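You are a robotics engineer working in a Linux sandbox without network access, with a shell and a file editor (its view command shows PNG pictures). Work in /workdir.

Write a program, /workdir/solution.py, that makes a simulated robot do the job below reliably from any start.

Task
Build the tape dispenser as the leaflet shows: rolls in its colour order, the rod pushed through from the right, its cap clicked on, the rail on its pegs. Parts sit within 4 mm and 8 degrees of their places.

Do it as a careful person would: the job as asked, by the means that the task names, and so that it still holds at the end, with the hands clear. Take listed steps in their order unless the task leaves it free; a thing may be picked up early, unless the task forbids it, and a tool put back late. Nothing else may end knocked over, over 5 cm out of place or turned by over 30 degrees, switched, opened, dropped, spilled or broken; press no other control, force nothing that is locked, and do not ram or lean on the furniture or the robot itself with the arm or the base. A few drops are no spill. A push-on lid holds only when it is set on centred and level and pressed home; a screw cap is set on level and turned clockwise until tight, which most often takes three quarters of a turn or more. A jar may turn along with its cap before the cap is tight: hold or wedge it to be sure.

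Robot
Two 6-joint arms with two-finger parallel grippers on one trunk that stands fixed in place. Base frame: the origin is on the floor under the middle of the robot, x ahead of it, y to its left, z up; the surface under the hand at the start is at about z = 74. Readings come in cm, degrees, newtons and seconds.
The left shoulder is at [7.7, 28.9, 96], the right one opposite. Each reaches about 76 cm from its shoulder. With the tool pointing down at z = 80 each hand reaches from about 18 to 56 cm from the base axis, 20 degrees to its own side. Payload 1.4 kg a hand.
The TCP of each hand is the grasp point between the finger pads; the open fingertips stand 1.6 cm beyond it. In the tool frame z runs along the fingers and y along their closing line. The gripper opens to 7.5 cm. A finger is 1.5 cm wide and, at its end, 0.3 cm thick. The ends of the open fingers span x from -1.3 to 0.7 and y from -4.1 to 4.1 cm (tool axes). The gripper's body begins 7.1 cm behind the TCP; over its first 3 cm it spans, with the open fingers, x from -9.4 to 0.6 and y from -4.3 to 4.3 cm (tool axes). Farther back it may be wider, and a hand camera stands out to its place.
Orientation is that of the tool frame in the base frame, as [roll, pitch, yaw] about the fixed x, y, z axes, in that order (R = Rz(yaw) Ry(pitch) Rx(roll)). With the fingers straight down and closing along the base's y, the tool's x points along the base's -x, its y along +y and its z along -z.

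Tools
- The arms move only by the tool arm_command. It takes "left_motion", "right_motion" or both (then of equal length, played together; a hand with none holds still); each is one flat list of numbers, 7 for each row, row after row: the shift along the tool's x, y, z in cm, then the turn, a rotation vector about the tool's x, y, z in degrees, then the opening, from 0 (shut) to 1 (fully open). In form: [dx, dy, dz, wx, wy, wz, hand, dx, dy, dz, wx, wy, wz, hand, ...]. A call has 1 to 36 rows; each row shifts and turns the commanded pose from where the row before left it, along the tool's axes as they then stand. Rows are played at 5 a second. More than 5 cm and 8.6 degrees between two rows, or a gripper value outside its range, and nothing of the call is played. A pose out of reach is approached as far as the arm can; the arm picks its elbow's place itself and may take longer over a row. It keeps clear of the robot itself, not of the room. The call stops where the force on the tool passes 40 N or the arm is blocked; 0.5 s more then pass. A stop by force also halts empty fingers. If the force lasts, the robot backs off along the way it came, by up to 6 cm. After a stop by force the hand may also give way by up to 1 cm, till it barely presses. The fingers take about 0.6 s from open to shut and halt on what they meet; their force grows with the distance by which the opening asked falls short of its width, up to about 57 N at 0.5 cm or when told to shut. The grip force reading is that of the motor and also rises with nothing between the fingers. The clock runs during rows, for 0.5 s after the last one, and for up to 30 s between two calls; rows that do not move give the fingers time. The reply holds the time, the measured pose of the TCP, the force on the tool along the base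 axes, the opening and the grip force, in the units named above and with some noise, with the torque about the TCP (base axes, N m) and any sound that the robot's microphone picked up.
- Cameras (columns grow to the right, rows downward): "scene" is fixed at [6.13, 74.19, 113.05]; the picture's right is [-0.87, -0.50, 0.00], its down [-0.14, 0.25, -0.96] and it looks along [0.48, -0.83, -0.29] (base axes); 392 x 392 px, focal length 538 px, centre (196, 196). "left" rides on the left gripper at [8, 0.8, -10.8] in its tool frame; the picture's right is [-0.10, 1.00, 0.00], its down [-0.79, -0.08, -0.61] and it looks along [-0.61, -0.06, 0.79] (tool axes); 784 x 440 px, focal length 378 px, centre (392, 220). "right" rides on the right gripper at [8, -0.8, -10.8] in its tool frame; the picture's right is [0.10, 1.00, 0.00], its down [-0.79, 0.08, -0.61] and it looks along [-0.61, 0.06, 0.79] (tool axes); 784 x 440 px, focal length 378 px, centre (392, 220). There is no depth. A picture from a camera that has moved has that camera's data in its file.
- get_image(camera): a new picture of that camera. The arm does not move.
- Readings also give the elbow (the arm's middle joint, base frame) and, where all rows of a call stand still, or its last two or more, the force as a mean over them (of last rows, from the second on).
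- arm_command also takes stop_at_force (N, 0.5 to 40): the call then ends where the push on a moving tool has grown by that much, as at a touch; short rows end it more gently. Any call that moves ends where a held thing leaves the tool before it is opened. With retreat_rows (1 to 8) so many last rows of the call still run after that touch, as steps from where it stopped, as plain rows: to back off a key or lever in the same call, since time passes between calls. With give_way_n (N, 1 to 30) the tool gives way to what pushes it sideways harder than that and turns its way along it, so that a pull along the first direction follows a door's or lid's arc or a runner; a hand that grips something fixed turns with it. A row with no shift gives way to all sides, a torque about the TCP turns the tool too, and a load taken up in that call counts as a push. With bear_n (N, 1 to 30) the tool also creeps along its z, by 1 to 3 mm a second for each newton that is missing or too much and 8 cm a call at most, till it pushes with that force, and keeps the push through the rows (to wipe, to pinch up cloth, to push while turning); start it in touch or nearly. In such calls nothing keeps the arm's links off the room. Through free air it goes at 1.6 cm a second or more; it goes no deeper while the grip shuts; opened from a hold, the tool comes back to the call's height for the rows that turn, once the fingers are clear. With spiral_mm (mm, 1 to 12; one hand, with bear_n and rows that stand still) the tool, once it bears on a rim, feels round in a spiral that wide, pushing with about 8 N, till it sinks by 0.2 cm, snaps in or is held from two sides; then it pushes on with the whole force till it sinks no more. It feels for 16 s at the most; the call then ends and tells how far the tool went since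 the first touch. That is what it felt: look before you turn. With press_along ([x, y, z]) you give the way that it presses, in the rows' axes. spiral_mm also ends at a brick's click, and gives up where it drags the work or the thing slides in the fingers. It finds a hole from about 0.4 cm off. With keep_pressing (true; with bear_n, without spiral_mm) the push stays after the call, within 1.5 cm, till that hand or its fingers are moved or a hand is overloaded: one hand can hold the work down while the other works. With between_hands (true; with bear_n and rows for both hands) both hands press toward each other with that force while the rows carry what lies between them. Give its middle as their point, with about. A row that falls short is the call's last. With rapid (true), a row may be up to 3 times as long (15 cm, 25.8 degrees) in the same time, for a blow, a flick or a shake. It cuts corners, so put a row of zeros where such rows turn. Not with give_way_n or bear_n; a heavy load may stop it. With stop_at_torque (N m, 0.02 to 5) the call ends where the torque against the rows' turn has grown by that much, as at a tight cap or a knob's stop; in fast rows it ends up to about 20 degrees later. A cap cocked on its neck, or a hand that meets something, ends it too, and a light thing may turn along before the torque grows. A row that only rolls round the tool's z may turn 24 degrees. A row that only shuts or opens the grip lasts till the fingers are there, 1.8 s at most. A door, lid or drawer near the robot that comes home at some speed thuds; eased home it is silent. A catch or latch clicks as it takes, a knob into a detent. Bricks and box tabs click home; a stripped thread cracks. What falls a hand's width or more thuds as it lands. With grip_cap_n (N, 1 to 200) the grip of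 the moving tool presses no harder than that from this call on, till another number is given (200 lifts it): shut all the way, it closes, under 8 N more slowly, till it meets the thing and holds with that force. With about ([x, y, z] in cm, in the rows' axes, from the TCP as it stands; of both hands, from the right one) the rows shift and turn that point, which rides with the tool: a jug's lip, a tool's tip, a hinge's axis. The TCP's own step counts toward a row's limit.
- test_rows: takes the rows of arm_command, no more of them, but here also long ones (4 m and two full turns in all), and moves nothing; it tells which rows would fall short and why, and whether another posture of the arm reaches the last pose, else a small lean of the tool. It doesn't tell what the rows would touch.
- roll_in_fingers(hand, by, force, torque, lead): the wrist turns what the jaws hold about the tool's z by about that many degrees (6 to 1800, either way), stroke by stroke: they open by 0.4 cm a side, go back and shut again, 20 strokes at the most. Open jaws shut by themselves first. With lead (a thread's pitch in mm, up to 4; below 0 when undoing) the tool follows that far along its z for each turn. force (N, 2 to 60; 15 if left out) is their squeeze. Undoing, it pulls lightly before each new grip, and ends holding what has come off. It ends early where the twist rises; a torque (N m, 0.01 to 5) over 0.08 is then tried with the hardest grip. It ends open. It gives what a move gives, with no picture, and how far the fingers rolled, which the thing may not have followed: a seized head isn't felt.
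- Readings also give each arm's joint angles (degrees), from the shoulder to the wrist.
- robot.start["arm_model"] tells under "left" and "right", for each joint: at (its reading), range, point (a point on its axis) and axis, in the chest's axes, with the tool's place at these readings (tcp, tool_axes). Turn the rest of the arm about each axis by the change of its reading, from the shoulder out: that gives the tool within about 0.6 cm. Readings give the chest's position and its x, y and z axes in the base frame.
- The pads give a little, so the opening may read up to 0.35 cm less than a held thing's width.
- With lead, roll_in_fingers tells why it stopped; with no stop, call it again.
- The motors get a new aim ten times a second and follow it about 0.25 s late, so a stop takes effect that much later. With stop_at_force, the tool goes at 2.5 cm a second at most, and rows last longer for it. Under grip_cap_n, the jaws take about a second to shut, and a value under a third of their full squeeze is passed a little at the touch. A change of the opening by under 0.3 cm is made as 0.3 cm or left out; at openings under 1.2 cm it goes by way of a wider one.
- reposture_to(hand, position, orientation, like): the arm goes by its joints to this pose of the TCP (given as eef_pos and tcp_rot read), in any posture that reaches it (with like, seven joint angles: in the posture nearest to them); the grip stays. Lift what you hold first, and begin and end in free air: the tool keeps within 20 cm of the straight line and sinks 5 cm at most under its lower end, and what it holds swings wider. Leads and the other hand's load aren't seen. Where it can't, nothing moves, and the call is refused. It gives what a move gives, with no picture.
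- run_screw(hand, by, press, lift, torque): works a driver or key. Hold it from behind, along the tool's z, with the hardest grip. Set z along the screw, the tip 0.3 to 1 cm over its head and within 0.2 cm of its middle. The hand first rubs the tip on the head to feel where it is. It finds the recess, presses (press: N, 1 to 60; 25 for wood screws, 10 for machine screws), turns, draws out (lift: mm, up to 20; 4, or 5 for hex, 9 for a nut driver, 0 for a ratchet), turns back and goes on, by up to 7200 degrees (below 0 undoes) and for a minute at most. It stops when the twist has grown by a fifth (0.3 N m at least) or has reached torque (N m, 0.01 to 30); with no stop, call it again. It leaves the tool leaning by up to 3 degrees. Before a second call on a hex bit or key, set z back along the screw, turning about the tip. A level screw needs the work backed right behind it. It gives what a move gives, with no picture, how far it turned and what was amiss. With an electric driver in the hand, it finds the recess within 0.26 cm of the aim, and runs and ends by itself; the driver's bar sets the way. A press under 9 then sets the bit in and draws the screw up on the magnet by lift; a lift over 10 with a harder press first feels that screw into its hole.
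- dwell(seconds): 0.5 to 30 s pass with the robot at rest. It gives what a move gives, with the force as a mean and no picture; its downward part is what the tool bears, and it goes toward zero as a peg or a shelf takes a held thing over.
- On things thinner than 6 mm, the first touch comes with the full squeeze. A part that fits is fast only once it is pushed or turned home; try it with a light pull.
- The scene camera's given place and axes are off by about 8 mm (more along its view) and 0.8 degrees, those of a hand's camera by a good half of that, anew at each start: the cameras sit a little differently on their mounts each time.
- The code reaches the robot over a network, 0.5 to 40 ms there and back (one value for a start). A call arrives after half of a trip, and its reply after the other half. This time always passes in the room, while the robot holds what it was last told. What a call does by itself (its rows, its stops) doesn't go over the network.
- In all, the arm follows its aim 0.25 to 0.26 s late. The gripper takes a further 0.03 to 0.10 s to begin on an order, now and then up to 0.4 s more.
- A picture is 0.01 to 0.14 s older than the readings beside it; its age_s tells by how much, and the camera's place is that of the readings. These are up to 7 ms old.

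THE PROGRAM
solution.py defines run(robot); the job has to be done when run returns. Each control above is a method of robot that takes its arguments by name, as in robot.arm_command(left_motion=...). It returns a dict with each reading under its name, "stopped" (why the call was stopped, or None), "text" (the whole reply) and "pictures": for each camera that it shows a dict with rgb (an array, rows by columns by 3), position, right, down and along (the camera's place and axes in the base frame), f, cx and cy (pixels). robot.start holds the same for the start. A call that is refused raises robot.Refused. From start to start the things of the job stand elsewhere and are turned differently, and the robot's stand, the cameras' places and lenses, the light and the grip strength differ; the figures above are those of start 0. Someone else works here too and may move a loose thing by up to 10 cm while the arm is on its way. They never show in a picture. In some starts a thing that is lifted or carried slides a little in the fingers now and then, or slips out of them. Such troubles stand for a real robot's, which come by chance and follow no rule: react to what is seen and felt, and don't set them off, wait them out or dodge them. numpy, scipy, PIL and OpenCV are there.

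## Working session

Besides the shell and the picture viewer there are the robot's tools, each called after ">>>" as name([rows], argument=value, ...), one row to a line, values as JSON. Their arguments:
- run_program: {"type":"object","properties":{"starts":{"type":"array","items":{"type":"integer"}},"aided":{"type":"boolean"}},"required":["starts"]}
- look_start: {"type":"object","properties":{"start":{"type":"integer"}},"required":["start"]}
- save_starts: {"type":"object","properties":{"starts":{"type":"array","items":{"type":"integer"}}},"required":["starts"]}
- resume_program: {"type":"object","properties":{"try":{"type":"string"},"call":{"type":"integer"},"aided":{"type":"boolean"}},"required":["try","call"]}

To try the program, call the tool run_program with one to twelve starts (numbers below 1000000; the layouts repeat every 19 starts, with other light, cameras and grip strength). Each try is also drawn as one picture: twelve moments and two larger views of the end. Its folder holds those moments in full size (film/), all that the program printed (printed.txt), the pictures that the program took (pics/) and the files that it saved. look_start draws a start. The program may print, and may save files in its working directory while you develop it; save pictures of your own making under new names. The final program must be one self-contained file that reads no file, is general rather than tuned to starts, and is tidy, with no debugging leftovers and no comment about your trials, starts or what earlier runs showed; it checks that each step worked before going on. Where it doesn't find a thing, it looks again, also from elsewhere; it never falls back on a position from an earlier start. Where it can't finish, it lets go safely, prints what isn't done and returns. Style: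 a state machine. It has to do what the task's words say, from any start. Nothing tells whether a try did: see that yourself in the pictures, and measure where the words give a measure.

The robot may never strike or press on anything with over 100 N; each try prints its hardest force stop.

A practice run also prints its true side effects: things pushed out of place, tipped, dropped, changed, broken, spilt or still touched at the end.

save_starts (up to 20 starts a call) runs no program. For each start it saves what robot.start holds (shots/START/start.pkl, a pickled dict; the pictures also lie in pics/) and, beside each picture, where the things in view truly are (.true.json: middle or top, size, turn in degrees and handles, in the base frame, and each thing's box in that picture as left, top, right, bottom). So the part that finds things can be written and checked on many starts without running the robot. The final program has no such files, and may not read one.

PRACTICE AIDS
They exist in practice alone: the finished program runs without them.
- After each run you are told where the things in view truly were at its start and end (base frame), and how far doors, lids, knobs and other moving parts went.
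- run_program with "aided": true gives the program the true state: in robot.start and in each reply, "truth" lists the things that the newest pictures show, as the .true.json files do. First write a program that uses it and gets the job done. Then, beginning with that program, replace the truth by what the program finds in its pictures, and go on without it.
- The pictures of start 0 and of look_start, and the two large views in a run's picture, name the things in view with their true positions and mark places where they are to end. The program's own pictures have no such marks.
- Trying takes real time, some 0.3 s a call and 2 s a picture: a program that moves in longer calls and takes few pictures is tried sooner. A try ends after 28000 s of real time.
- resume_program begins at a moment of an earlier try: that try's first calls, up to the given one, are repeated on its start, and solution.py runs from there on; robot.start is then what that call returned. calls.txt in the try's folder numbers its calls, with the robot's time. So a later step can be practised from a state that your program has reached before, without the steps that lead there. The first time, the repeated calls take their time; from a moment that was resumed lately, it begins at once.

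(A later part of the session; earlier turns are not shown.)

```bash
cd /workdir; cat src/h_scene.py src/i_hands.py
```

```text
# ---------------------------------------------------------------- the scene

LEAFLET = Solid([(x + 0.25 * z, y, z) for x in (19.5, 32) for y in (-32, 30) for z in (-1, 29)])
BESIDE = [Solid(box((-17, 32), (side * 47, side * 75), (-1, 6))) for side in (1, -1)]
TRUNK = [Solid(box((-20, 13), (-45, 45), (60, 89))), Solid(box((-20, 10), (-45, 45), (89, 105)))]


def lowest(bodies):
    return min(apply(T, solid.points)[:, 2].min() for solid, T in bodies)


def highest(bodies):
    return max(apply(T, solid.points)[:, 2].max() for solid, T in bodies)


class Scene:
    """Both arms and what is known of the things round them."""

    def __init__(self, robot):
        self.left, self.right = self.arms = Arm(robot, "left"), Arm(robot, "right")
        self.racks = []
        self.base = Part("base", BASE, BASE_RESTS, guises=[spin(Z, 180)])
        rolled = [spin(Z, yaw) @ spin(Y, angle) for angle in (0, 15, 30) for yaw in (0, 180)][1:]
        self.rolls = [Part(colour + " roll", roll_shape(colour), ROLL_RESTS, rolled, rack=(2.4, 2.8, 1.3)) for colour in ROLL_COLOURS]
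        self.rod = Part("rod", ROD, ROD_RESTS, rack=(1.0, 8.0, 1.4))
        self.cap = Part("cap", CAP, CAP_RESTS, guises=[spin(Z, a) for a in (90, 180, 270)], rack=(1.3, 1.3, 0.7))
        self.dividers = [Part("divider", DIVIDER, DIVIDER_RESTS, [spin(Z, 180)], rack=(3.2, 0.9, 1.1)) for _ in SLOTS]
        self.rail = Part("rail", RAIL, RAIL_RESTS, [spin(Z, 180)])
        for part in (*self.rolls, self.rod, self.cap):
            part.round = True
        self.parts = [self.base, *self.rolls, self.rod, self.cap, *self.dividers, self.rail]

    def other(self, arm):
        return self.right if arm is self.left else self.left

    def bodies(self, without=(), racks=True):
        """The solids of all parts whose place is known, and of the racks."""
        return [body for part in self.parts if part.pose is not None and part not in without
                for body in part.shape.at(part.pose)] + self.racks * racks

    def room(self, arm, q, width=None, load=None, alone=False, enough=2.0):
        """The clearance of an arm in a posture, with its load or with a given (part, hold)."""
        part, hold = load or (arm.load, arm.hold)
        *hand, forearm = arm.solids(q, width)
        hand += part.shape.at(arm.cal.pose(q, arm.slack) @ hold) if part else []
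        fixed = [(solid, np.eye(4)) for solid in (LEAFLET, *BESIDE)]
        least = clearance(hand + [forearm], self.bodies([part]) + fixed, min(lowest(hand), enough))
        if not alone:
            least = clearance(hand + [forearm], self.other(arm).solids(), least + 2) - 2
        return clearance(hand, [(solid, arm.cal.robot) for solid in TRUNK], least + 1.5) - 1.5

    def height(self, arm, q):
        """How far the fingers or their load are over the mat."""
        tool = arm.cal.pose(q, arm.slack)
        return lowest(finger_solids(tool, arm.width) + (arm.load.shape.at(tool @ arm.hold) if arm.load else []))

    def passable(self, arm, route, width):
        """Whether the swings from posture to posture keep clear, and high except near their two ends."""
        ends = [(arm.kin.forward(q)[:3, 3], self.room(arm, q, width), self.height(arm, q)) for q in (route[0], route[-1])]
        for a, b in zip(route, route[1:]):
            far, angle = apart(arm.kin.forward(a), arm.kin.forward(b))
            for s in np.linspace(0, 1, int(far / 1.5 + angle / 6) + 3)[1:]:
                q, need, high = a + s * (b - a), 1.5, 9.5
                for tip, room, height in ends:
                    away = arm.kin.forward(q)[:3, 3] - tip
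                    need = min(need, room - 0.25 + 0.15 * np.linalg.norm(away))
                    high = min(high, height - 2.5 + np.linalg.norm(away[:2]))
                if self.height(arm, q) < high or self.room(arm, q, width, enough=need + 0.1) < need:
                    return False
        return True

    def nearest(self, arm, pose):
        """A posture in free air at this pose, or as near to it as the arm reaches."""
        easy = apply(arm.cal.robot, (31, 26 * arm.side, 93))
        for s in np.linspace(0, 1, 11):
            q = arm.joints(frame(pose[:3, :3], pose[:3, 3] + s * (easy - pose[:3, 3])))
            if q is not None and self.room(arm, q) > 1.5:
                return q
        return None

    def travel(self, arm, goal, opening=None):
        """Swings an arm to a posture, over whatever is in the way."""
        if goal is None:
            raise Trouble("a pose is out of reach")
        width = max(arm.width, opening or 0)
        here, there = arm.pose, arm.cal.pose(goal, arm.slack)
        routes = [[]]
        for height in (10.5, 14, 18):
            up, over = (self.nearest(arm, shift(z=max(height - self.height(arm, q), 0)) @ T)
                        for q, T in ((arm.q, here), (goal, there)))
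            routes += [[up], [over], [up, over]]
        routes += [[up, self.nearest(arm, self.parked(arm)), over]]
        for route in routes:
            if all(q is not None for q in route) and self.passable(arm, [arm.q, *route, goal], width):
                stopped = arm.swing(*route, goal, opening=opening)
                if stopped:
                    raise Trouble("the %s arm was stopped on its way: %s" % (arm.hand, stopped))
                return
        raise Trouble("the %s arm has no clear way" % arm.hand)

    def parked(self, arm):
        return arm.cal.robot @ shift(27, 36 * arm.side, 96) @ tool_axes(-30 * arm.side)

    def park(self, arm):
        q = self.nearest(arm, self.parked(arm))
        if q is None or np.abs(q - arm.q).max() > 5:
            self.travel(arm, q)

    def watch(self, arm, target, yaw, pitch, distance):
        """Brings a camera to where it has a point of the base in the clear part of its picture."""
        axes = (self.base.pose @ tool_axes(yaw, pitch))[:3, :3]
        eye = apply(self.base.pose, target) - distance * axes @ arm.mount[:3, :3] @ unit(np.array([0, -0.3, 1]))
        self.travel(arm, self.nearest(arm, frame(axes, eye - axes @ arm.mount[:3, 3])), 0)

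    def spot(self, x, y, yaw=0.0):
        """A pose on the mat, given by its place before the robot."""
        return flat(*apply(self.left.cal.robot, (x, y, 0))[:2], yaw)

    def look(self, arm, free=True):
        view = arm.look(free)
        view.fingers += self.other(arm).solids()
        KEEP.append(dict(jpg=cv2.imencode('.png', view.raw.astype(np.uint8))[1], f=view.f, pose=view.pose, fixed=view.fixed, tool=view.tool, width=arm.width, hand=arm.hand, parts=[p.pose for p in self.parts]))  #dev
        note('look', len(KEEP) - 1, arm.hand, view.fixed, arm.cal.rest[:3], arm.reply['time'])  #dev
        return view

    def fit(self, part, expected, spread, views, pivot=(0, 0, 0)):
        spread = np.array(spread) * [1, 1, 1, 1, not part.round, 1]
        riders = [rider for rider in self.parts if rider.seat is not None and part is self.base]
        others = self.bodies([part, *riders]) + [body for rider in riders for body in rider.shape.at(expected @ rider.seat)]
        return Fit(part.shape, expected, spread, views, others, pivot)

    def book(self, part, pose):
        part.pose = pose
        if part.seat is not None:
            part.seat = inverse(self.base.pose) @ pose

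    def set_base(self, pose):
        self.base.pose = pose
        for part in self.parts:
            if part.seat is not None:
                part.pose = None if pose is None else pose @ part.seat

    def best_guise(self, part, guess, spread, views):
        return max((self.fit(part, guess @ guise, spread, views) for guise in part.guises),
                   key=lambda fit: (fit.support - 0.6) * fit.count if fit.support > 0.6 else fit.support - 0.6)

    def lost(self):
        return [part for part in self.parts if part.pose is None and part.seat is None]

    def search(self, views):
        """Finds in these pictures the parts whose place is not known; each find explains what it hides."""
        fresh = []
        for threshold in (0.75, 0.62, 0.55, 0.5):
            for shape in dict.fromkeys(part.shape for part in self.lost()):
                fresh += self.search_shape(shape, views, threshold)
                self.set_base(self.base.pose)
        for part in fresh:
            part.pose = self.fit(part, part.pose, np.array(part.spread) / 2, views).pose
        self.set_base(self.base.pose)

    def search_shape(self, shape, views, threshold):
        missing = [part for part in self.lost() if part.shape is shape]
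        found, finds, part = [], [], missing[0]
        for unusual, (rest, yaws, spread) in enumerate(part.rests):
            for guess in candidates(views, shape, rest, yaws, (2 if unusual else 3) * len(missing) + 1, self.bodies(racks=False)):
                fit = self.best_guise(part, guess, spread, views)
                found += [(fit.support - 0.08 * bool(unusual), fit.pose, spread)] * (fit.count > 50)
        for support, pose, spread in sorted(found, key=lambda item: -item[0]):
            if missing and support > threshold and clearance(shape.at(pose), self.bodies(racks=False), 0) > -0.2:
                finds.append(missing.pop())
                finds[-1].pose, finds[-1].spread = pose, spread
                note("found", part.name, pose[:3, 3], round(yaw_of(pose), 1), support, threshold)  #dev
        return finds


# ---------------------------------------------------------------- handling parts

Grasp = collections.namedtuple("Grasp", "cost arm tool width opening")


def pinch(point, bite, yaw, pitch, roll=0.0):
    """The tool's pose with the middle of its pads, so far behind the fingertips, at a point."""
    return shift(*point) @ spin(Y, -roll) @ tool_axes(yaw, pitch) @ shift(0.48 * bite, 0, bite - 1.6)


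class Hands(Scene):
    """Taking, carrying and setting down."""

    def effort(self, grasp, pose):
        q = grasp.arm.joints(pose @ grasp.tool)
        high = grasp.arm.joints(shift(z=4) @ pose @ grasp.tool)
        return np.inf if q is None or high is None else grasp.arm.strain(q) + grasp.arm.strain(high)

    def fits_round(self, grasp, pose):
        """Whether the open hand has room round a part that lies at this pose."""
        q = grasp.arm.joints(pose @ grasp.tool)
        return self.room(grasp.arm, q, grasp.opening, alone=True, enough=0.5) > 0.08

    def choose(self, part, grasps, goals):
        """The easiest grasp that serves where the part lies and at all the goals."""
        for arm in self.arms:
            if arm.load is part:
                return arm.grasp
        later = [grasp.cost + sum(self.effort(grasp, goal) for goal in goals) for grasp in grasps]
        poses = [(levelled(part.pose) if part.round else part.pose) @ twin for twin in part.twins]
        options = [(cost + self.effort(grasp, pose) + 4 * (1 - pose[2, 2]), grasp, pose)
                   for cost, grasp in zip(later, grasps) if cost < np.inf for pose in poses]
        for cost, grasp, pose in sorted(options, key=lambda option: option[0]):
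            if cost < np.inf and self.fits_round(grasp, pose):
                part.pose = pose
                note("chose", part.name, grasp.arm.hand, cost, grasp.cost)  #dev
                return grasp
        raise Trouble("no hand can take the %s as it lies" % part.name)

    def relocate(self, part, views):
        """Corrects the pose of a part that is about where it was thought to be."""
        if part.seat is not None:
            self.track_base(views)
        fit = self.fit(part, part.pose, part.spread, views)
        note("relocate", part.name, difference(part.pose, fit.pose) * [1, 1, 1, 57, 57, 57], fit.support, fit.count)  #dev
        if fit.support < 0.5:
            raise Trouble("the %s is not where it was" % part.name)
        if part is self.base:
            self.set_base(fit.pose)
        self.book(part, fit.pose)

    def track_base(self, views):
        """Follows the base and the lean of its dividers, as far as these pictures show them."""
        fits = [self.fit(self.base, self.base.pose, (0.15, 0.15, 0, 0, 0, 0.7), views)]
        if fits[0].support < 0.75:
            fits = [max(fits[0], self.fit(self.base, self.base.pose, self.base.spread, views), key=lambda fit: fit.support)]
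        note("track", difference(self.base.pose, fits[0].pose)[[0, 1, 5]] * [1, 1, 57], fits[0].support, fits[0].count)  #dev
        if fits[0].count > 25 and fits[0].support > 0.6:
            self.set_base(fits[0].pose)
        for part in self.dividers:
            if part.seat is not None:
                fits.append(self.fit(part, self.base.pose @ part.place, LEAN, views, HINGE))
                if fits[-1].count > 25 and fits[-1].support > 0.6:
                    self.book(part, fits[-1].pose)
        LOG[-1] += " " + " ".join("%.1f/%.2f" % (np.degrees(rotvec(f.pose[:3, :3])[0]), f.support) for f in fits[1:])  #dev
        if sum(fit.count * (fit.support - 0.5) for fit in fits) < 0:
            raise Trouble("the base is not where it was")

    def seize(self, part, grasp, force):
        """Closes a hand on a part, from above and after a last look at it."""
        arm = grasp.arm
        rise = shift(z=highest(part.shape.at(part.pose)) + 1.5 - lowest(finger_solids(part.pose @ grasp.tool, 0)))
        for _ in range(3):
            self.travel(arm, arm.joints(rise @ part.pose @ grasp.tool), grasp.opening)
            self.relocate(part, [self.look(arm)])
            if apart(arm.pose, rise @ part.pose @ grasp.tool)[0] < 2:
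                break
        return self.close_on(part, grasp, part.pose @ grasp.tool, rise, force)

    def close_on(self, part, grasp, tool, rise, force):
        arm = grasp.arm
        arm.arrive(rise @ tool)
        arm.line(tool, free=False)
        note("at grasp", difference(tool, arm.pose) * [1, 1, 1, 57, 57, 57])  #dev
        if apart(tool, arm.pose)[0] > 0.5:
            arm.line(rise @ tool)
            raise Trouble("the fingers did not get round the %s" % part.name)
        miss = difference(np.eye(4), inverse(tool) @ arm.pose) * [1, 0, 1, 0, 1, 0]
        arm.grip(0, force)
        arm.load, arm.hold, arm.grasp = part, inverse(grasp.tool @ nudge(np.eye(4), miss)), grasp
        note("gripped", arm.width, arm.squeeze, difference(tool, arm.pose) * [1, 1, 1, 57, 57, 57])  #dev
        self.check_grip(arm)
        arm.lag.doubt(0.5)
        return tool

    def take(self, part, grasp, force, lift):
        arm = grasp.arm
        if arm.load is part:
            return
        if not self.other(arm).load:
            self.park(self.other(arm))
        tool = self.seize(part, grasp, force)
        arm.origin = part.pose
        arm.reach(shift(z=lift) @ tool, 0.5)
        note("lifted", arm.width, difference(shift(z=lift) @ tool, arm.pose) * [1, 1, 1, 57, 57, 57], arm.reply[arm.hand + "_wrist_force"])  #dev
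        self.check_grip(arm)

    def holds(self, arm):
        return -0.55 < arm.width - arm.grasp.width < 0.35

    def check_grip(self, arm):
        self.book(arm.load, arm.pose @ arm.hold)
        if not self.holds(arm):
            raise Trouble("the %s is not in the fingers" % arm.load.name)

    def let_go(self, arm, rise, opening=None):
        """Opens the fingers a little and draws the hand up."""
        self.book(arm.load, arm.pose @ arm.hold)
        arm.play([arm.q + arm.lag.at(0)])
        arm.grip(opening or arm.grasp.opening)
        arm.lag.doubt(0.5)
        arm.load = None
        arm.line(shift(z=rise) @ arm.pose)

    def sight_load(self, arm, views):
        """Corrects how the load sits in the fingers."""
        axes = arm.hold[:3, :3].T ** 2
        spread = np.r_[axes @ (0.35, 0.12, 0.35), axes @ (2, 5, 2)]
        fit = self.fit(arm.load, arm.pose @ arm.hold, spread, views, inverse(arm.hold)[:3, 3])
        note("hold", difference(arm.pose @ arm.hold, fit.pose) * [1, 1, 1, 57, 57, 57], fit.support, fit.count, fit.error)  #dev
        if fit.support < 0.5:
            raise Trouble("the %s does not show in the fingers" % arm.load.name)
        arm.hold, arm.load.pose = inverse(arm.pose) @ fit.pose, fit.pose

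    def poise(self, arm, goal, points, tolerance, way=-1.5 * Z, watcher=None):
        """Brings the load by eye to a pose, asked for anew after each look, until these points of it are right."""
        def miss():
            return np.abs((apply(inverse(goal()) @ arm.pose @ arm.hold, points) - points) / tolerance).max()

        for attempt in range(6):
            self.check_grip(arm)
            views = [self.look(arm)] + ([self.look(watcher)] if watcher else [])
            self.sight_load(arm, views)
            self.track_base(views)
            note("poise", (apply(inverse(goal()) @ arm.pose @ arm.hold, points) - points).ravel())  #dev
            if attempt and miss() < 1 + 0.15 * attempt:
                return
            for _ in range(4):
                arm.arrive(goal() @ inverse(arm.hold), way)
                note("  trim", miss(), 0)  #dev
                if miss() < 0.9:
                    break
        raise Trouble("the %s cannot be held steady over its place" % arm.load.name)

    def guide(self, arm, seats, speed):
        """Leads the load through poses on the base."""
        poses = [arm.pose] + [self.base.pose @ seat @ inverse(arm.hold) for seat in seats]
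        stopped = arm.follow(arm.through(poses[:1] + [T for a, b in zip(poses, poses[1:]) for T in between(a, b, speed)]), free=False)
        miss = difference(self.base.pose @ seats[-1], arm.pose @ arm.hold)
        note("guided", miss * [1, 1, 1, 57, 57, 57], stopped)  #dev
        return miss[:3]

    def check_seat(self, part, seat, views, spread, pivot=(0, 0, 0)):
        """Looks whether a part sits in its place on the base, and books it as built in."""
        self.track_base(views)
        fit = self.fit(part, self.base.pose @ seat, spread, views, pivot)
        far, angle = apart(self.base.pose @ seat, fit.pose)
        note("seated", part.name, difference(self.base.pose @ seat, fit.pose) * [1, 1, 1, 57, 57, 57], fit.support, fit.count)  #dev
        if fit.support < 0.5 or far > 0.45 or angle > 8:
            part.seat = None
            raise Trouble("the %s does not sit in its place" % part.name)
        part.pose, part.seat, part.place = fit.pose, inverse(self.base.pose) @ fit.pose, seat

    def carriage(self, part, grasp, goal):
        """The lowest clear way of a part to a goal on the mat, as a list of its poses."""
        arm, way = grasp.arm, goal[:3, 3] - part.pose[:3, 3]
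        short = wrap(yaw_of(goal @ inverse(part.pose)))
        for height, angle in itertools.product((2.2, 3.2, 4.8, 6.4, 9.2), (short, short - np.copysign(360, short))):
            steps = np.r_[0, eased(int(max(np.linalg.norm(way) / 1.2, abs(angle) / 4)) + 3)]
            poses = [nudge(part.pose, np.r_[s * way + height * Z, np.radians(s * angle) * Z]) for s in steps]
            path = [arm.joints(pose @ grasp.tool) for pose in poses]
            if all(q is not None for q in path) and np.abs(np.diff(path, axis=0)).max() < 15 and all(
                    self.room(arm, q, grasp.width, (part, inverse(grasp.tool)), True, 1.4) > 1.3 for q in path[::2]):
                return poses
        return None

    def free_spots(self, part, xs, ys, yaws, gap):
        rest = part.rests[0][0]
        poses = [self.spot(x, y, yaw) @ rest for x, y, yaw in itertools.product(xs, ys, yaws)]
        others = self.bodies([part]) + [(LEAFLET, np.eye(4))]
        return [pose for pose in poses if (np.abs(apply(pose, part.shape.points)[:, :2]) < BOARD + 0.5).all()
                and clearance(part.shape.at(pose)[:1], others, gap) >= gap]

    def put_down(self, arm):
        """Puts the load back where it was taken from, or else on a free spot."""
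        part, grasp = arm.load, arm.grasp._replace(tool=inverse(arm.hold))
        spots = self.free_spots(part, range(26, 46, 4), range(-32, 33, 8), (yaw_of(part.pose),), 2)
        for pose in [arm.origin] * (arm.origin is not None) + spots:
            if self.effort(grasp, pose) < np.inf and self.fits_round(grasp, pose):
                self.travel(arm, arm.joints(shift(z=4) @ pose @ grasp.tool))
                arm.arrive(shift(z=2) @ pose @ grasp.tool)
                arm.line(pose @ grasp.tool, free=False)
                return self.let_go(arm, 4)
        arm.line(shift(z=-self.height(arm, arm.q)) @ arm.pose, free=False, stop_at_force=12)

    def convey(self, part, grasps, goals, force):
        """Carries a part to the cheapest (cost, pose) goal, or to a stop from where another grasp gets there."""
        def efforts(pose):
            return np.array([grasp.cost / 2 + self.effort(grasp, pose) for grasp in grasps])

        def stops():
            onward = np.min([cost for cost, _ in ends], axis=0)
            for pose in self.free_spots(part, range(28, 46, 3), range(-10, 20, 4), range(0, 360, 30), 1.2):
                there = efforts(pose)
                yield there + (there + onward).min() + 0.03 * apart(pose, goals[0][1])[0], pose

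        here, ends = efforts(part.pose), [(cost + efforts(pose), pose) for cost, pose in goals]
        for targets in (ends, stops()):
            options = [(cost, grasp, pose) for costs, pose in targets for cost, grasp in zip(here + costs, grasps) if cost < np.inf]
            for cost, grasp, goal in sorted(options, key=lambda option: option[0])[:25]:
                poses = self.fits_round(grasp, part.pose) and self.carriage(part, grasp, goal)
                if poses:
                    note("convey", part.name, grasp.arm.hand, cost, grasp.cost, grasp.width, goal[:3, 3], yaw_of(goal), poses[0][2, 3])  #dev
                    return self.carry(part, grasp, poses, goal, force)
        raise Trouble("there is no way to carry the %s" % part.name)

    def carry(self, part, grasp, poses, goal, force):
        arm, unloaded = grasp.arm, grasp.arm.lag.at(0)
        self.take(part, grasp, force, poses[0][2, 3] - part.pose[2, 3])
        arm.follow(arm.through([pose @ grasp.tool for pose in poses]))
        self.check_grip(arm)
        arm.reach(poses[-1] @ grasp.tool, 0.4)
        arm.line(goal @ grasp.tool, free=False)
        arm.lag.bias = unloaded
        note("down", difference(goal @ grasp.tool, arm.pose) * [1, 1, 1, 57, 57, 57])  #dev
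        self.let_go(arm, 4)
        part.pose = goal
        self.relocate(part, [self.look(arm)])
```

```bash
cd /workdir; cat src/f_arm.py src/e_parts.py; cat kv.py ld.py lg.sh fl.sh
```

```text
# ---------------------------------------------------------------- one arm

FRICTION = np.array([0.23, 0.65, 0.56, 0.35, 0.43, 0.45])   # degrees by which each joint trails its aim
STIFFNESS = np.array([80.0, 80, 80, 11, 10, 10])            # N m per radian
FLEX = 0.022                                                 # cm for each newton that the motors do not see
PLAY = 0.15
BOARD_GUESS = (36.0, 0.0, 74.8)


def tool_axes(yaw=0.0, pitch=0.0, roll=0.0):
    """Fingers down with the camera on the near side, then leaned forward, sideways and turned."""
    return spin(Z, yaw) @ spin(X, roll) @ spin(Y, 180 - pitch)


def eased(count):
    return (1 - np.cos(np.pi * np.arange(1, count + 1) / count)) / 2


class Lag:
    """By how many degrees each joint trails its aim: a bias from loads, and friction against its motion."""

    SCATTER = np.array([0.05] * 3 + [0.0027] * 3)   # of the tool, from one stop to the next

    def __init__(self):
        self.bias, self.friction = np.zeros(6), FRICTION.copy()
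        self.cov = np.diag(np.repeat([0.5, 0.12], 6)) ** 2

    def at(self, lead):
        return self.bias + self.friction * lead

    def lead(self, lag):
        return np.clip((lag - self.bias) / self.friction, -1, 1)

    def doubt(self, bias, friction=0.0):
        self.cov = self.cov + np.diag(np.repeat([bias, friction], 6)) ** 2

    def learn(self, lead, lag, jacobian):
        """Takes in the lag of the joints that were sliding when a move ended."""
        spread = np.linalg.pinv(jacobian) * self.SCATTER
        scatter, sliding = spread @ spread.T, np.abs(lead) == 1
        self.cov[:6, :6] += 0.2 * scatter
        H = np.c_[np.eye(6), np.diag(lead)][sliding]
        gain = self.cov @ H.T @ np.linalg.inv(H @ self.cov @ H.T + (scatter + 0.002 * np.eye(6))[sliding][:, sliding])
        step = gain @ (lag - self.at(lead))[sliding]
        self.bias, self.friction = self.bias + step[:6], np.clip(self.friction + step[6:], 0.3 * FRICTION, 2.5 * FRICTION)
        self.cov = self.cov - gain @ H @ self.cov


def send(paths, **options):
    """Plays joint aims and openings on one arm or both; tells why the motion was cut short, if it was."""
    arms = list(paths)
    for first in range(0, len(paths[arms[0]]), 36):
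        pieces = {arm: path[first:first + 36] for arm, path in paths.items()}
        reply = arms[0].robot.arm_command(**{arm.hand + "_motion": arm.rows(pieces[arm]) for arm in arms}, **options)
        for arm in arms:
            arm.aim, arm.opening = pieces[arm][-1]
            arm.read(reply)
        for arm in arms: TRACE.append(dict(hand=arm.hand, aims=np.array([p[0] for p in paths[arm][first:first + 36]]), q=arm.q, bias=np.c_[arm.lag.bias, arm.lag.friction], f=reply[arm.hand + "_wrist_force"], t=reply[arm.hand + "_ft_torque"], load=arm.load and arm.load.name, time=reply["time"], text=reply["text"], J=arm.kin.jacobian(arm.q)))  #dev
        if reply["stopped"] or "short" in reply["text"]:
            note("STOP", reply["stopped"], reply["text"][:200])  #dev
            for arm in arms:
                arm.resync()
            return reply["stopped"] or "fell short"
    return None


class Arm:
    """A hand with its camera. Poses are the true ones, in the board's frame."""

    def __init__(self, robot, hand):
        self.robot, self.hand, self.side = robot, hand, 1 if hand == "left" else -1
        self.kin = Kinematics(robot.start, hand)
        self.cal = Calibration(self.kin, BOARD_GUESS)
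        self.q, self.slack, self.mount, self.lag = None, np.zeros(6), None, Lag()
        self.load, self.hold, self.grasp, self.origin = None, None, None, None
        self.read(robot.start)
        self.aim, self.opening = self.q, min(self.width, OPEN)

    def read(self, reply):
        roll, pitch, yaw = reply[self.hand + "_tcp_rot"]
        self.reading = shift(*reply[self.hand + "_eef_pos"]) @ spin(Z, yaw) @ spin(Y, pitch) @ spin(X, roll)
        rounded, q = np.array(reply[self.hand + "_joint angles"])[JOINTS], self.kin.inverse(self.reading)
        q = rounded if q is None or np.abs(q - rounded).max() > 3 else q
        if self.q is not None:
            self.slack = np.clip(self.slack + (q - self.q) / PLAY, -1, 1)
        self.q, self.reply = q, reply
        self.width, self.squeeze = reply[self.hand + "_gripper_width"], reply[self.hand + "_grip_force"]

    def resync(self):
        self.aim = self.q + self.lag.at(0)
        self.lag.doubt(0.5)

    @property
    def pose(self):
        return self.cal.pose(self.q, self.slack)

    def joints(self, pose):
        """Motor angles for a pose, or None if it is not well within reach."""
        q = self.cal.joints(pose)
        if q is None or q[2] < 18 or (q < self.kin.limits[:, 0] + 3).any() or (q > self.kin.limits[:, 1] - 3).any():
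            return None
        return q

    def strain(self, q):
        """How awkward a posture is: 0 when easy, about 1 near a limit."""
        room = np.minimum(q - self.kin.limits[:, 0], self.kin.limits[:, 1] - q)
        return (np.maximum(1 - room / 20, 0) ** 2).sum() + max((55 - q[2]) / 37, 0) ** 2

    def solids(self, q=None, width=None):
        """The hand and the forearm."""
        q = self.q if q is None else q
        tool, points, axes = self.kin.chain(q)
        along = unit(points[3] - points[2])
        forearm = inverse(tool) @ frame(np.array([along, axes[2], cross(along, axes[2])]).T, points[3])
        pose = self.cal.pose(q, self.slack)
        return hand_solids(pose, self.width if width is None else width) + [(FOREARM, pose @ forearm)]

    def rows(self, path):
        numbers, before = [], self.aim
        for aim, opening in path:
            step = inverse(self.kin.forward(before)) @ self.kin.forward(aim)
            numbers += [*step[:3, 3], *np.degrees(rotvec(step[:3, :3])), min(max(opening / OPEN, 0), 1)]
            before = aim
        return [float(n) for n in numbers]

    def play(self, aims, opening=None, **options):
        opening = self.opening if opening is None else opening
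        return send({self: [(aim, opening) for aim in aims]}, **options)

    def led(self, path):
        """Aims that run ahead of a joint path by as much as each joint trails, and the joints' last directions."""
        lead, aims = self.lag.lead(self.aim - self.q), []
        for before, q in zip([self.q, *path], path):
            lead = np.clip(lead + (q - before) / 0.08, -1, 1)
            aims.append(q + self.lag.at(lead))
        return aims, lead

    def follow(self, path, opening=None, free=True, **options):
        """Moves along a joint path and comes to rest. A move in free air teaches the lag."""
        start, (aims, lead) = self.q, self.led(path)
        stopped = self.play(aims + aims[-1:], opening, **options)
        way = np.abs(self.q - start).max()
        self.lag.doubt(min(0.01 + 0.015 * way, 0.4), min(0.005 + 0.003 * way, 0.06))
        if free and not stopped:
            driven = ((path[-1] - np.array([start, *path])) * lead).max(0) > 0.7
            self.lag.learn(lead * driven, self.aim - self.q, self.kin.jacobian(self.q))
        return stopped

    def swing(self, *goals, opening=None, speed=16.0):
        """Moves every joint evenly to its goal, from one posture to the next."""
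        path = []
        for start, goal in zip((self.q, *goals), goals):
            poses = [self.kin.forward(start + s * (goal - start)) for s in np.linspace(0, 1, 7)]
            far, angle = 6 * np.max([apart(a, b) for a, b in zip(poses, poses[1:])], axis=0)
            path += [start + s * (goal - start) for s in eased(int(np.pi / 2 * max(far * 5 / speed, angle / 7)) + 2)]
        return self.follow(path, opening)

    def through(self, poses):
        """The joint path through poses, of which the first is about the present one."""
        path = [self.cal.joints(pose, self.slack) for pose in poses]
        if any(q is None for q in path):
            raise Trouble("a move is out of reach")
        return [q + (self.q - path[0]) * s for q, s in zip(path, np.linspace(1, 0, len(path)))][1:]

    def line(self, goal, speed=4.0, opening=None, **options):
        return self.follow(self.through([self.pose, *between(self.pose, goal, speed)]), opening, **options)

    def reach(self, goal, tolerance):
        """Goes straight to a pose in free air, again if a load makes the hand fall short of it."""
        for _ in range(4):
            if apart(self.pose, goal)[0] > tolerance:
                self.line(goal)

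    def arrive(self, goal, way=-1.5 * Z):
        """Comes to a pose along a way, with a run-up for every joint: only that makes the stop repeatable."""
        start, end = (self.cal.joints(pose) for pose in (shift(*-way) @ goal, goal))
        if start is None or end is None:
            raise Trouble("a move is out of reach")
        side = np.where(end - start > -0.2, 1, -1)
        run, end = side * np.maximum(np.abs(end - start), 1.0), self.cal.joints(goal, side)
        back = end - run - self.q
        path = [self.q + s * back for s in eased(int(np.abs(back).max() / 2) + 2)]
        return self.follow(path + [end - s * run for s in np.linspace(1, 0, 5)])

    def grip(self, opening, force=200):
        self.play([self.aim], opening, grip_cap_n=force)

    def picture(self):
        view = View(self.robot.get_image(camera=self.hand)["pictures"][self.hand])
        if self.mount is None:
            self.find_mount(view)
        return view

    def find_mount(self, view):
        """Where the camera truly sits on the hand, from the outline of the open fingers."""
        view.pose = inverse(self.reading) @ view.given
        fit = Fit(finger_outline(self.width), np.eye(4), [0.45] * 3 + [0.4] * 3, [view])
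        if fit.support > 0.8:
            self.mount = inverse(fit.pose) @ view.pose

    def look(self, free=True):
        """A picture with the camera's true pose. In free air it also teaches the calibration."""
        view, back = self.picture(), inverse(self.mount)
        view.stand(self.pose, self.mount, self.width)
        fix = grid_fix(view, view.pose)
        if fix is not None:
            fix = self.whole_cells(view, fix)
        if fix is not None:
            view.stand(fix @ back, self.mount, self.width)
            view.fixed = True
            if free:
                self.cal.learn(self.q, self.slack, view.tool)
            self.cal.pin(self.q, self.slack, view.tool)
        return view

    def whole_cells(self, view, fix):
        """Settles which grid cells are in view, by the calibration and by the board's rims."""
        cells = [None, None]
        for _ in range(2 if self.cal.anchor is not None else 0):
            steps = [range(-2, 3) if cell is None else [cell] for cell in cells]
            options = [shift(GRID * i, GRID * j) @ fix for i, j in itertools.product(*steps)]
            misfit = self.cal.misfit(self.q, self.slack, [T @ inverse(self.mount) for T in options])
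            best, second = np.sort([*misfit, np.inf])[:2]
            if best < 60 and second > 2 * best + 10:
                return options[misfit.argmin()]
            cells = edge_cells(view, fix)
        cells = edge_cells(view, fix)
        return None if None in cells else shift(GRID * cells[0], GRID * cells[1]) @ fix


class Push:
    """A hand that bears along a line through a point of its tool, with the give of its joints made up for."""

    def __init__(self, arm, origin, point, way):
        self.arm, self.origin, self.point, self.way = arm, origin, np.asarray(point, float), way
        self.force, self.trim = 0.0, np.zeros(6)

    @property
    def depth(self):
        """How far the hand has come beyond its origin."""
        return self.way @ (apply(self.arm.pose, self.point) - apply(self.origin, self.point)) - FLEX * self.force

    def posture(self, depth):
        q = self.arm.cal.joints(shift(*(depth + FLEX * self.force) * self.way) @ self.origin, self.arm.slack)
        if q is None:
            raise Trouble("a push is out of reach")
        return q

    def give(self, q):
        """The degrees by which each joint gives under one newton."""
        way = self.way @ self.arm.cal.robot[:3, :3]
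        lever = self.arm.kin.forward(q)[:3, :3] @ self.point
        return np.degrees(np.degrees(np.r_[way, cross(lever, way)] @ self.arm.kin.jacobian(q)) / 100 / STIFFNESS)

    def path(self, depth):
        """Rows toward a depth, which also take out what the hand is off its line."""
        arm, q = self.arm, self.posture(depth)
        self.trim = 0.8 * self.trim + 0.6 * (self.posture(self.depth) - arm.q)
        goal = q + arm.lag.at(0) + self.force * self.give(q) + self.trim
        return [(arm.aim + s * (goal - arm.aim), arm.opening) for s in (1 / 3, 2 / 3, 1)]


class Weight(Push):
    """A push that holds a thing down; how deep the hand is tells nothing about the work."""

    depth = 0.0


class Press:
    """One hand drives along its line while the other, if there is one, stands its ground against it."""

    def __init__(self, driver, anvil=None, balance=0.0):
        self.driver, self.anvil, self.balance = driver, anvil, balance
        self.snapped, self.force, self.short = False, 0.0, 0.0

    @property
    def backed(self):
        return self.anvil.depth if self.anvil else 0.0

    def step(self, depth):
        paths = {self.driver.arm: self.driver.path(depth)}
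        if self.anvil:
            self.anvil.force = self.driver.force + self.balance
            paths[self.anvil.arm] = self.anvil.path(0)
        stopped, leeway = send(paths), 4 + self.driver.force / 4
        self.balance = np.clip(self.balance - 1.6 * self.backed, -leeway, leeway)
        self.snapped |= any(sound in self.driver.arm.reply["text"] for sound in ("snap", "click"))
        note("  vice %.1f %.1f  %.2f %.2f" % (self.driver.force, self.balance, self.driver.depth, self.backed), *[(difference(shift(*p.depth * p.way) @ p.origin, p.arm.pose) * [1, 1, 1, 57, 57, 57])[[0, 2, 3, 5]] for p in (self.driver, self.anvil) if p], self.driver.arm.reply[self.driver.arm.hand + "_wrist_force"], "SNAP" * self.snapped)  #dev
        if stopped:
            self.driver.force = self.balance = 0.0
        return stopped

    def close(self, depth, rate, most, known=0.0):
        """Presses on to a depth, a snap or the most force, then eases off; notes that force and how far it stayed short.

        The force grows by up to that rate in each step in which the hand falls behind, and faster
        while it is under one that is known to be needed.
        """
        driver = self.driver
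        for step in range(100):
            before = driver.depth
            if self.step(min(before + 0.8, depth + 0.3 - self.backed)):
                break
            if driver.depth + self.backed > depth or self.snapped or driver.force > most:
                break
            gain = max(rate, (known - driver.force) / 2)
            driver.force = max(driver.force + gain * max(1 - (driver.depth - before) / 0.6, -1.5), 0)
        reached, balance = driver.depth, self.balance
        self.force, self.short = driver.force, depth - reached - self.backed
        note("pressed %d steps %.1f N short %.2f" % (step, self.force, self.short), self.snapped)  #dev
        tru(driver.arm, "end")  #dev
        for share in np.linspace(1, 0, int(self.force / 5) + 2)[1:]:
            driver.force, self.balance = share * self.force, share * balance
            if self.step(reached):
                break
        for push in filter(None, (driver, self.anvil)):
            push.arm.lag.doubt(0.5)


# ---------------------------------------------------------------- the hand and the parts

OPEN = 7.5
FINGER_BACK = [(0.57, 0.3, 1.45), (0.57, 0.36, 0.92), (0.57, 0.6, -0.18), (0.57, 0.73, -0.88), (0.57, 0.95, -1.58),
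               (0.57, 1.4, -2.58), (0.57, 1.8, -3.58), (0.57, 2.2, -4.58), (0.57, 2.42, -5.08)]
FINGER_BLADE = [(-0.68, 0.03, 1.5), (-1.08, 0.05, 1.12), (-1.53, 0.06, 0.59), (-2.18, 0.08, -0.03),
                (-2.73, 0.11, -0.73), (-3.38, 0.15, -1.38), (-4.08, 0.2, -2.23)]
FINGER = [[(x, y, z) for z, far, thick in levels for x, y in ((0.6, 0), (0.6, thick), (far, 0), (far, 0.3))]
          for levels in ([(1.6, -0.55, 0.3), (-1.2, -3.3, 0.8)], [(-1.2, -3.3, 0.8), (-5.2, -7.0, 2.5), (-7.1, -9.4, 2.6)])]
FINGER_SOLIDS = {side: [Solid(np.array(points) * [1, side, 1]) for points in FINGER] for side in (1, -1)}
PALM = Solid(box((-9.4, 0.65), (-5.6, 5.6), (-10.5, -6.5)))
WRIST = Solid(apply(shift(x=-4.4) @ spin(X, 90), drum(3.8, -22, -10, 8)))
FOREARM = Solid(box((-26, 4), (-4, 4), (-5, 5)))
CAMERA = Solid(np.vstack([box((7.0, 10.2), (-2, 2), (-13.4, -10)), box((-2,), (-1, 1), (-13.4, -11.5))]))


def finger_solids(tool, width):
    return [(solid, tool @ shift(y=side * width / 2)) for side in (1, -1) for solid in FINGER_SOLIDS[side]]


def hand_solids(tool, width):
    return finger_solids(tool, width) + [(PALM, tool), (WRIST, tool), (CAMERA, tool)]


def finger_outline(width):
    borders = []
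    for side in (1, -1):
        back, blade = (np.array(path) * [1, side, 1] + side * width / 2 * Y for path in (FINGER_BACK, FINGER_BLADE))
        borders += [(back[::-side], X), (blade[::side], -side * Y)]
    return Shape("dark", [PALM.points - 9 * Z], borders=borders, spacing=0.15)


def rectangle(x, y, z):
    return closed(np.array([(-x, -y, z), (x, -y, z), (x, y, z), (-x, y, z)], float))


def bores(radius, half, sides=(1, -1)):
    return [(closed(ring(radius, side * half)[::side]), side * Y) for side in sides]


# Every part's frame has y along the rod and z up, as the part sits in the finished dispenser.
DECK, PITCH, AXIS_X, AXIS_Z, PEG_X, PEG_Y = 2.6, 3.42, 1.2, 5.12, -3.6, 7.5
TOP, ROLL_Z = AXIS_Z + 3.7, 5.02
SLOTS = PITCH * (2.5 - np.arange(6))
CRADLES = PITCH * (2 - np.arange(5))
ROD_SEAT, CAP_SEAT, RAIL_SEAT = shift(AXIS_X, -0.3, AXIS_Z), shift(AXIS_X, 9.95, AXIS_Z), shift(PEG_X, 0, DECK + 1.3)

# How far a part can be from where it is expected, along (cm) and about (degrees) its own axes.
LEAN, HINGE = (0.12, 0.04, 0.1, 4, 0.5, 0.5), (0, 0, -3.1)   # a divider in its slot, and the point it leans about
THREADED = (0.1, 0.4, 0.15, 0.4, 0, 0.4)                     # the rod in the holes
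CAPPED = (0.1, 0.5, 0.15, 4, 0, 2)                           # the cap on the rod
CARRIED = (0.3, 0.3, 0.3, 1.5, 0, 1.5)                       # the rod in the other hand
SEATED = (0.1, 0.15, 0.08, 0.7, 1, 0.5)                      # any part that is in its place


def base_shape():
    wings = [[(AXIS_X + side * x, y + d, DECK + z) for x, z in ((0.9, 0), (2.25, 1.25), (2.47, 1.0), (1.5, 0))
              for d in (-1.25, 1.25)] for y in CRADLES for side in (1, -1)]
    pegs = [box((PEG_X - 0.3, PEG_X + 0.3), (y - 0.3, y + 0.3), (DECK, 4.1)) for y in (PEG_Y, -PEG_Y)]
    borders = [(rectangle(4.8, 10.0, DECK - 0.02), Z), ([(-1.75, -8.7, DECK), (-1.75, 8.7, DECK)], Z)]
    borders += [([(AXIS_X - 0.8 * side, y + 0.35 * side, DECK), (AXIS_X + 0.8 * side, y + 0.35 * side, DECK)], Z)
                for y in SLOTS for side in (1, -1)]
    return Shape("white", [box((-4.8, 4.8), (-10, 10), (0, DECK))] + wings + pegs, borders=borders)


def divider_shape():
    corner = 1.4 * np.array([(np.cos(a), np.sin(a)) for a in np.radians(np.arange(0, 91, 18))]) + (1.4, 2.3)
    body = [(side * x, y, z) for x, z in [*corner, (2.8, -3.7)] for side in (1, -1) for y in (-0.25, 0.25)]
    return Shape("wood", [body], outlined=[0], borders=bores(0.6, 0.25), spacing=0.15)


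def roll_shape(colour):
    return Shape(colour, [drum(2.2, -1.25, 1.25, 32)], outlined=[0], borders=bores(1.67, 1.25), spacing=0.2)


BASE, DIVIDER = base_shape(), divider_shape()
CAP = Shape("red", [np.vstack([drum(1.2, -1.1, 0.95), ring(1.05, 1.1)])], outlined=[0], borders=bores(0.5, 1.1, [-1, -1]), spacing=0.1)
RAIL = Shape("wood", [box((-0.7, 0.7), (-9, 9), (-1.3, 1.3)), box((-0.15, 0.15), (-8.8, 8.8), (1.3, 1.7))], outlined=[0])
ROD = Shape(("red", "steel"), [np.vstack([ring(1.05, -10.7), drum(1.2, -10.55, -8.52)]),
                               np.vstack([drum(0.5, -8.52, 10.1), ring(0.25, 10.7)])],
            outlined=[0, 1], spacing=0.2)
ROLL_COLOURS = ("pink", "yellow", "green", "blue", "purple")

# The ways in which each part can rest: its pose over the mat, the turns to try, and the error of such a guess.
HALF_TURN, FULL_TURN = np.arange(0, 180, 5), np.arange(0, 360, 5)
BASE_RESTS = [(shift(), HALF_TURN, (0.7, 0.7, 0, 0, 0, 4))]
DIVIDER_RESTS = [(shift(z=3.7), (0,), (0.8, 0.4, 0.03, 0.5, 0, 2)),
                 (shift(z=3.7), HALF_TURN[::3], (0.5, 0.4, 0.03, 1, 0, 6)),
                 (shift(z=0.25) @ spin(X, 90), FULL_TURN[::3], (0.4, 0.03, 0.4, 1, 8, 1))]
ROLL_RESTS = [(shift(z=2.4), (0,), (0.8, 0.4, 0.08, 0, 0, 3)),
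              (shift(z=2.3), HALF_TURN[::3], (0.5, 0.4, 0.1, 0, 0, 9)),
              (shift(z=1.25) @ spin(X, 90), (0,), (0.4, 0.05, 0.4, 1, 0, 1))]
CAP_RESTS = [(shift(z=1.3), FULL_TURN[:18:3], (0.4, 0.4, 0.1, 0, 0, 12)),
             (shift(z=1.1) @ spin(X, 90), (0,), (0.4, 0.03, 0.4, 0, 0, 0))]
ROD_RESTS = [(shift(z=1.4), FULL_TURN, (0.5, 0.7, 0.02, 0.1, 0, 3)),
             (shift(z=0.87) @ spin(X, -2.1), FULL_TURN, (0.5, 0.7, 0.1, 1, 0, 3))]
RAIL_RESTS = [(shift(z=1.3), HALF_TURN, (0.5, 0.7, 0, 0, 0, 3)),
              (shift(z=0.7) @ spin(Y, 90), FULL_TURN, (0, 0.7, 0.5, 3, 0, 0))]


class Part:
    """A part and what is known of it: its pose on the board and, once built in, its seat on the base.

    Twins are the turns that leave it the same; guises those that leave its outline the same.
    """

    def __init__(self, name, shape, rests, twins=(), guises=(), rack=None):
        self.name, self.shape, self.rests, self.rack = name, shape, rests, rack
        self.twins, self.guises = [shift(), *twins], [shift(), *guises]
        self.pose, self.spread, self.seat, self.place, self.round = None, None, None, None, False


from dbg import *
import sys,glob
class R: start=pickle.load(open('/workdir/shots/0/start.pkl','rb'))
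def keep(run):
    d=glob.glob('/workdir/runs/%s*'%run)[0];return pickle.load(open(d+'/keep.pkl','rb'))
def kview(k):
    v=View(dict(rgb=cv2.imdecode(k['jpg'],1),f=k['f'],cx=392,cy=220,right=[1,0,0],down=[0,1,0],along=[0,0,1],position=[0,0,0]))
    v.stand(k['tool'],inverse(k['tool'])@k['pose'],k['width']);v.fixed=k['fixed'];return v
def scene(k):
    S=Scene(R)
    for p,T in zip(S.parts,k['parts']): p.pose=T
    return S
def draw(k,zoom=1,crop=None,S=None):
    v=kview(k);S=S or scene(k)
    im=cv2.resize(v.raw.astype(np.uint8),None,fx=zoom,fy=zoom,interpolation=cv2.INTER_CUBIC)
    for p in S.parts:
        if p.pose is None: continue
        pts,n,o=p.shape.edges(v,p.pose,S.bodies([p]))
        for q in v.project(apply(p.pose,pts))[::2 if zoom<2 else 1]: cv2.circle(im,(int(round((q[0]*zoom-.5)*16)),int(round((q[1]*zoom-.5)*16))),12,(0,255,0),-1,cv2.LINE_AA,4)
    if crop: im=im[int(crop[1]*zoom):int(crop[3]*zoom),int(crop[0]*zoom):int(crop[2]*zoom)]
    return Image.fromarray(im)
if __name__=='__main__':
    K=keep(sys.argv[1]);raw='raw' in sys.argv;idx=[int(a) for a in sys.argv[4:] if a!='raw']
    mont([Image.fromarray(kview(K[i]).raw.astype(np.uint8)) if raw else draw(K[i]) for i in idx],'/workdir/v/a.png',int(sys.argv[2]),float(sys.argv[3]),idx)
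from dbg import *
import core,glob
core.checkpoint=core.tru=lambda *a:None
def load(run,n=None):
    C=pickle.load(open(glob.glob('/workdir/runs/%s*'%run)[0]+'/ck.pkl','rb'))
    c=C[-1] if n is None else [c for c in C if c['n']==n][-1]
    class P: start=c['start']
    J=Job(P);J.__dict__.update(c['job'])
    for a,d in zip(J.arms,c['arms']):
        a.cal.__dict__.update(d['cal']);a.lag.__dict__.update(d['lag']);a.__dict__.update(d['f'])
        a.load=None if d['load'] is None else J.parts[d['load']];a.grasp=d['grasp'] and Grasp(**d['grasp'])._replace(arm=a)
    for p,d in zip(J.parts,c['parts']): p.pose,p.spread,p.seat,p.place=(*d,None)[:4]
    J.racks=[(Solid(p),T) for p,T in c['racks']]
    return J
#!/bin/bash
# compact log: trims joined on one line
grep -v '^found' /workdir/runs/$1*/log.txt | awk '/^  trim/{printf "t(%s) ",$2;next}{print}' | sed -E 's/  */ /g;s/\[ /[/g;s/(^|[^0-9])0\.([0-9])/\1.\2/g' | cut -c1-${2:-210}
#!/bin/bash
# log with the press steps run together: force/balance@depth/backed
./lg.sh $1 400 | sed -E 's/cap\([^)]*\) rail\([^)]*\)//' | awk '/^ vice/{printf "%s/%s@%s/%s ",$2,$3,$4,$5;v=1;next} {if(v)print "";v=0;print}' | cut -c1-${2:-260}
```

```bash
cd /workdir; ls runs | tail -8; ls runs/049_start33*; ./fl.sh 049_start21 260 | awk '/== set_cap/{p=1} p' | head -90
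```

```text
045_start0
046_start0
047_start0
048_start0
049_start21
049_start24
049_start33
049_start36
calls.txt
ck.pkl
film
film.png
keep.pkl
log.txt
pics
printed.txt
solution.py
trace.pkl
== set_cap call 536 t 913.00
look 112 right True [.01 -.25 .01] 914.10
track [.02 -.05 .17] .84 99 .2/1.00 -4.2/.92 -.0/.60 .3/.32 -.6/.76 -5.9/.84
relocate rod [.01 0. .06 -.14 .01 -.14] 1.00 57
at grasp [.18 .03 0. -.15 -.29 -.27]
gripped 2.26 55.40 [.03 .02 -.04 -.1 .05 -.27]
chose cap left 1.44 1.10
look 113 left True [-.04 -.26 -.12] 926.40
relocate cap [-.01 .09 .06 0. 0. 2. ] .98 95
at grasp [-.05 .08 -.12 .04 .27 .34]
gripped 2.30 46.60 [-.01 .12 -.12 .24 .1 .62]
lifted 2.30 [.02 -0. .15 .04 -.64 .19] [.4, .1, -2.8]
look 114 left True [-.04 -.13 .05] 939.00
hold [-.02 .01 .04 .21 -.01 -.39] .87 53 [.03 .08 .12 4.05 0. 1.73]
track [0. -.06 .23] 1.00 16 1.3/.90 .0/.00 .0/.00 .0/.00 .0/.00 .0/.00
poise [.21 2.39 .52]
t(2.53) t(.19) look 115 left True [.01 -.07 .01] 943.90
hold [.01 .05 .03 .81 -.06 -.35] .79 52 [.04 .08 .13 4.12 0. 1.8 ]
track [-.03 -.08 .01] 1.00 36 -2.4/.79 .0/.00 .0/.00 .0/.00 .0/.00 .0/.00
poise [.08 .16 -0. ]
.0/-.1@-2.07/.09 .3/-.3@-1.63/.09 .6/-.5@-1.43/.10 
pressed 2 steps .6 N short -.13 False
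.0/-.2@-1.48/.10 
look 116 left True [-.01 -.11 0. ] 948.60
look 117 right True [-.03 -.29 .01] 948.60
track [-0. .02 -.02] .88 147 -1.3/.85 1.4/1.00 .0/.00 .0/.00 .0/.00 -6.0/.91
rod at [-.07 .09 -.06 0. .2 .03]
== click_cap call 558 t 948.60
look 118 left True [-.07 -.38 .11] 955.30
track [.03 -.15 .13] 1.00 99 .0/.97 -1.2/1.00 -4.6/.50 .3/.61 1.2/.57 .3/.90
relocate cap [-.05 -.3 .04 .76 -.06 -.07] .00 116
TROUBLE click_cap the cap is not where it was
== recover call 563 t 955.30
== survey call 568 t 962.00
look 119 left True [.01 -.11 -.03] 973.10
look 120 left True [-.07 -.08 -.07] 978.40
look 121 left True [-.06 -.11 .06] 981.30
look 122 left True [-.07 -.17 .01] 985.80
look 123 right True [-0. -.09 -.02] 992.10
look 124 right True [-.09 -.07 .04] 997.40
look 125 right True [-.02 -.18 .03] 1001.10
look 126 right True [-.03 -.16 -.06] 1005.60
relocate base [.04 .22 0. 0. 0. -.29] .97 653
relocate rail [0. -0. 0. 0. 0. -.01] .91 713
Counter()
== click_cap call 588 t 1011.50
look 127 right True [-0. -.21 .08] 1016.70
track [-.03 -.03 .17] .89 97 .3/1.00 -1.0/.84 .7/.64 .7/.59 -2.2/.79 -5.1/.92
relocate rod [.07 -.14 .01 -.05 0. .23] 1.00 57
at grasp [.07 .27 -.02 -.27 .46 -.05]
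gripped 2.26 56.00 [-.02 .26 -.18 -.21 .29 .02]
look 128 left True [-.08 -.35 .14] 1027.30
track [-.03 -.21 .08] .99 98 -.3/.97 -.7/.97 1.3/.83 -.7/.00 -1.8/.00 .0/.00
relocate cap [-.02 -.24 .04 .4 -.03 -.05] .00 116
TROUBLE click_cap the cap is not where it was
== recover call 595 t 1027.30
== survey call 600 t 1034.00
look 129 left True [.04 -.09 -.02] 1045.20
look 130 left True [-.04 -.11 -.04] 1050.50
look 131 left True [-.03 -.07 .05] 1053.40
look 132 left True [-.06 -.16 .01] 1058.00
look 133 right True [.03 -.07 -.03] 1064.50
look 134 right True [-.09 -.05 .04] 1069.80
look 135 right True [-.02 -.15 .02] 1073.50
look 136 right True [-.08 -.15 -.06] 1078.00
relocate base [.06 .24 0. 0. 0. -.25] .98 645
relocate rail [0. 0. 0. 0. 0. .01] .91 712
Counter()
== click_cap call 620 t 1083.90
look 137 right True [.01 -.19 .09] 1089.10
track [-.03 -.03 .13] .88 100 .5/1.00 -.7/.90 -1.5/.39 .8/.98 -1.4/.71 -5.6/.95
relocate rod [.04 -.15 .14 -.16 .01 .21] 1.00 57
at grasp [-.13 .4 .12 -.12 -.12 .45]
gripped 2.26 56.50 [-.09 .48 .04 .26 -.21 .5 ]
look 138 left True [-.09 -.3 .13] 1099.60
track [-.02 -.2 .16] .99 98 -.3/.98 -.7/.97 1.0/.80 -1.5/.00 .9/.50 .2/.68
relocate cap [.05 .54 -.09 -.45 .03 .04] .00 116
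TROUBLE click_cap the cap is not where it was
== recover call 627 t 1099.60
== survey call 632 t 1106.40
look 139 left True [.07 -.05 -.02] 1117.60
look 140 left True [-.03 -.09 -.06] 1122.90
look 141 left True [-.06 -.05 .04] 1125.80
look 142 left True [-.08 -.13 0. ] 1130.30
look 143 right True [-.01 -.07 -.04] 1136.80
look 144 right True [-.08 -.04 .02] 1142.10
look 145 right True [-.03 -.14 .03] 1145.80
look 146 right True [-.07 -.13 -.1 ] 1150.30
relocate base [.05 .24 0. 0. 0. -.28] .98 648
relocate rail [0. 0. 0. 0. 0. .01] .93 717
```

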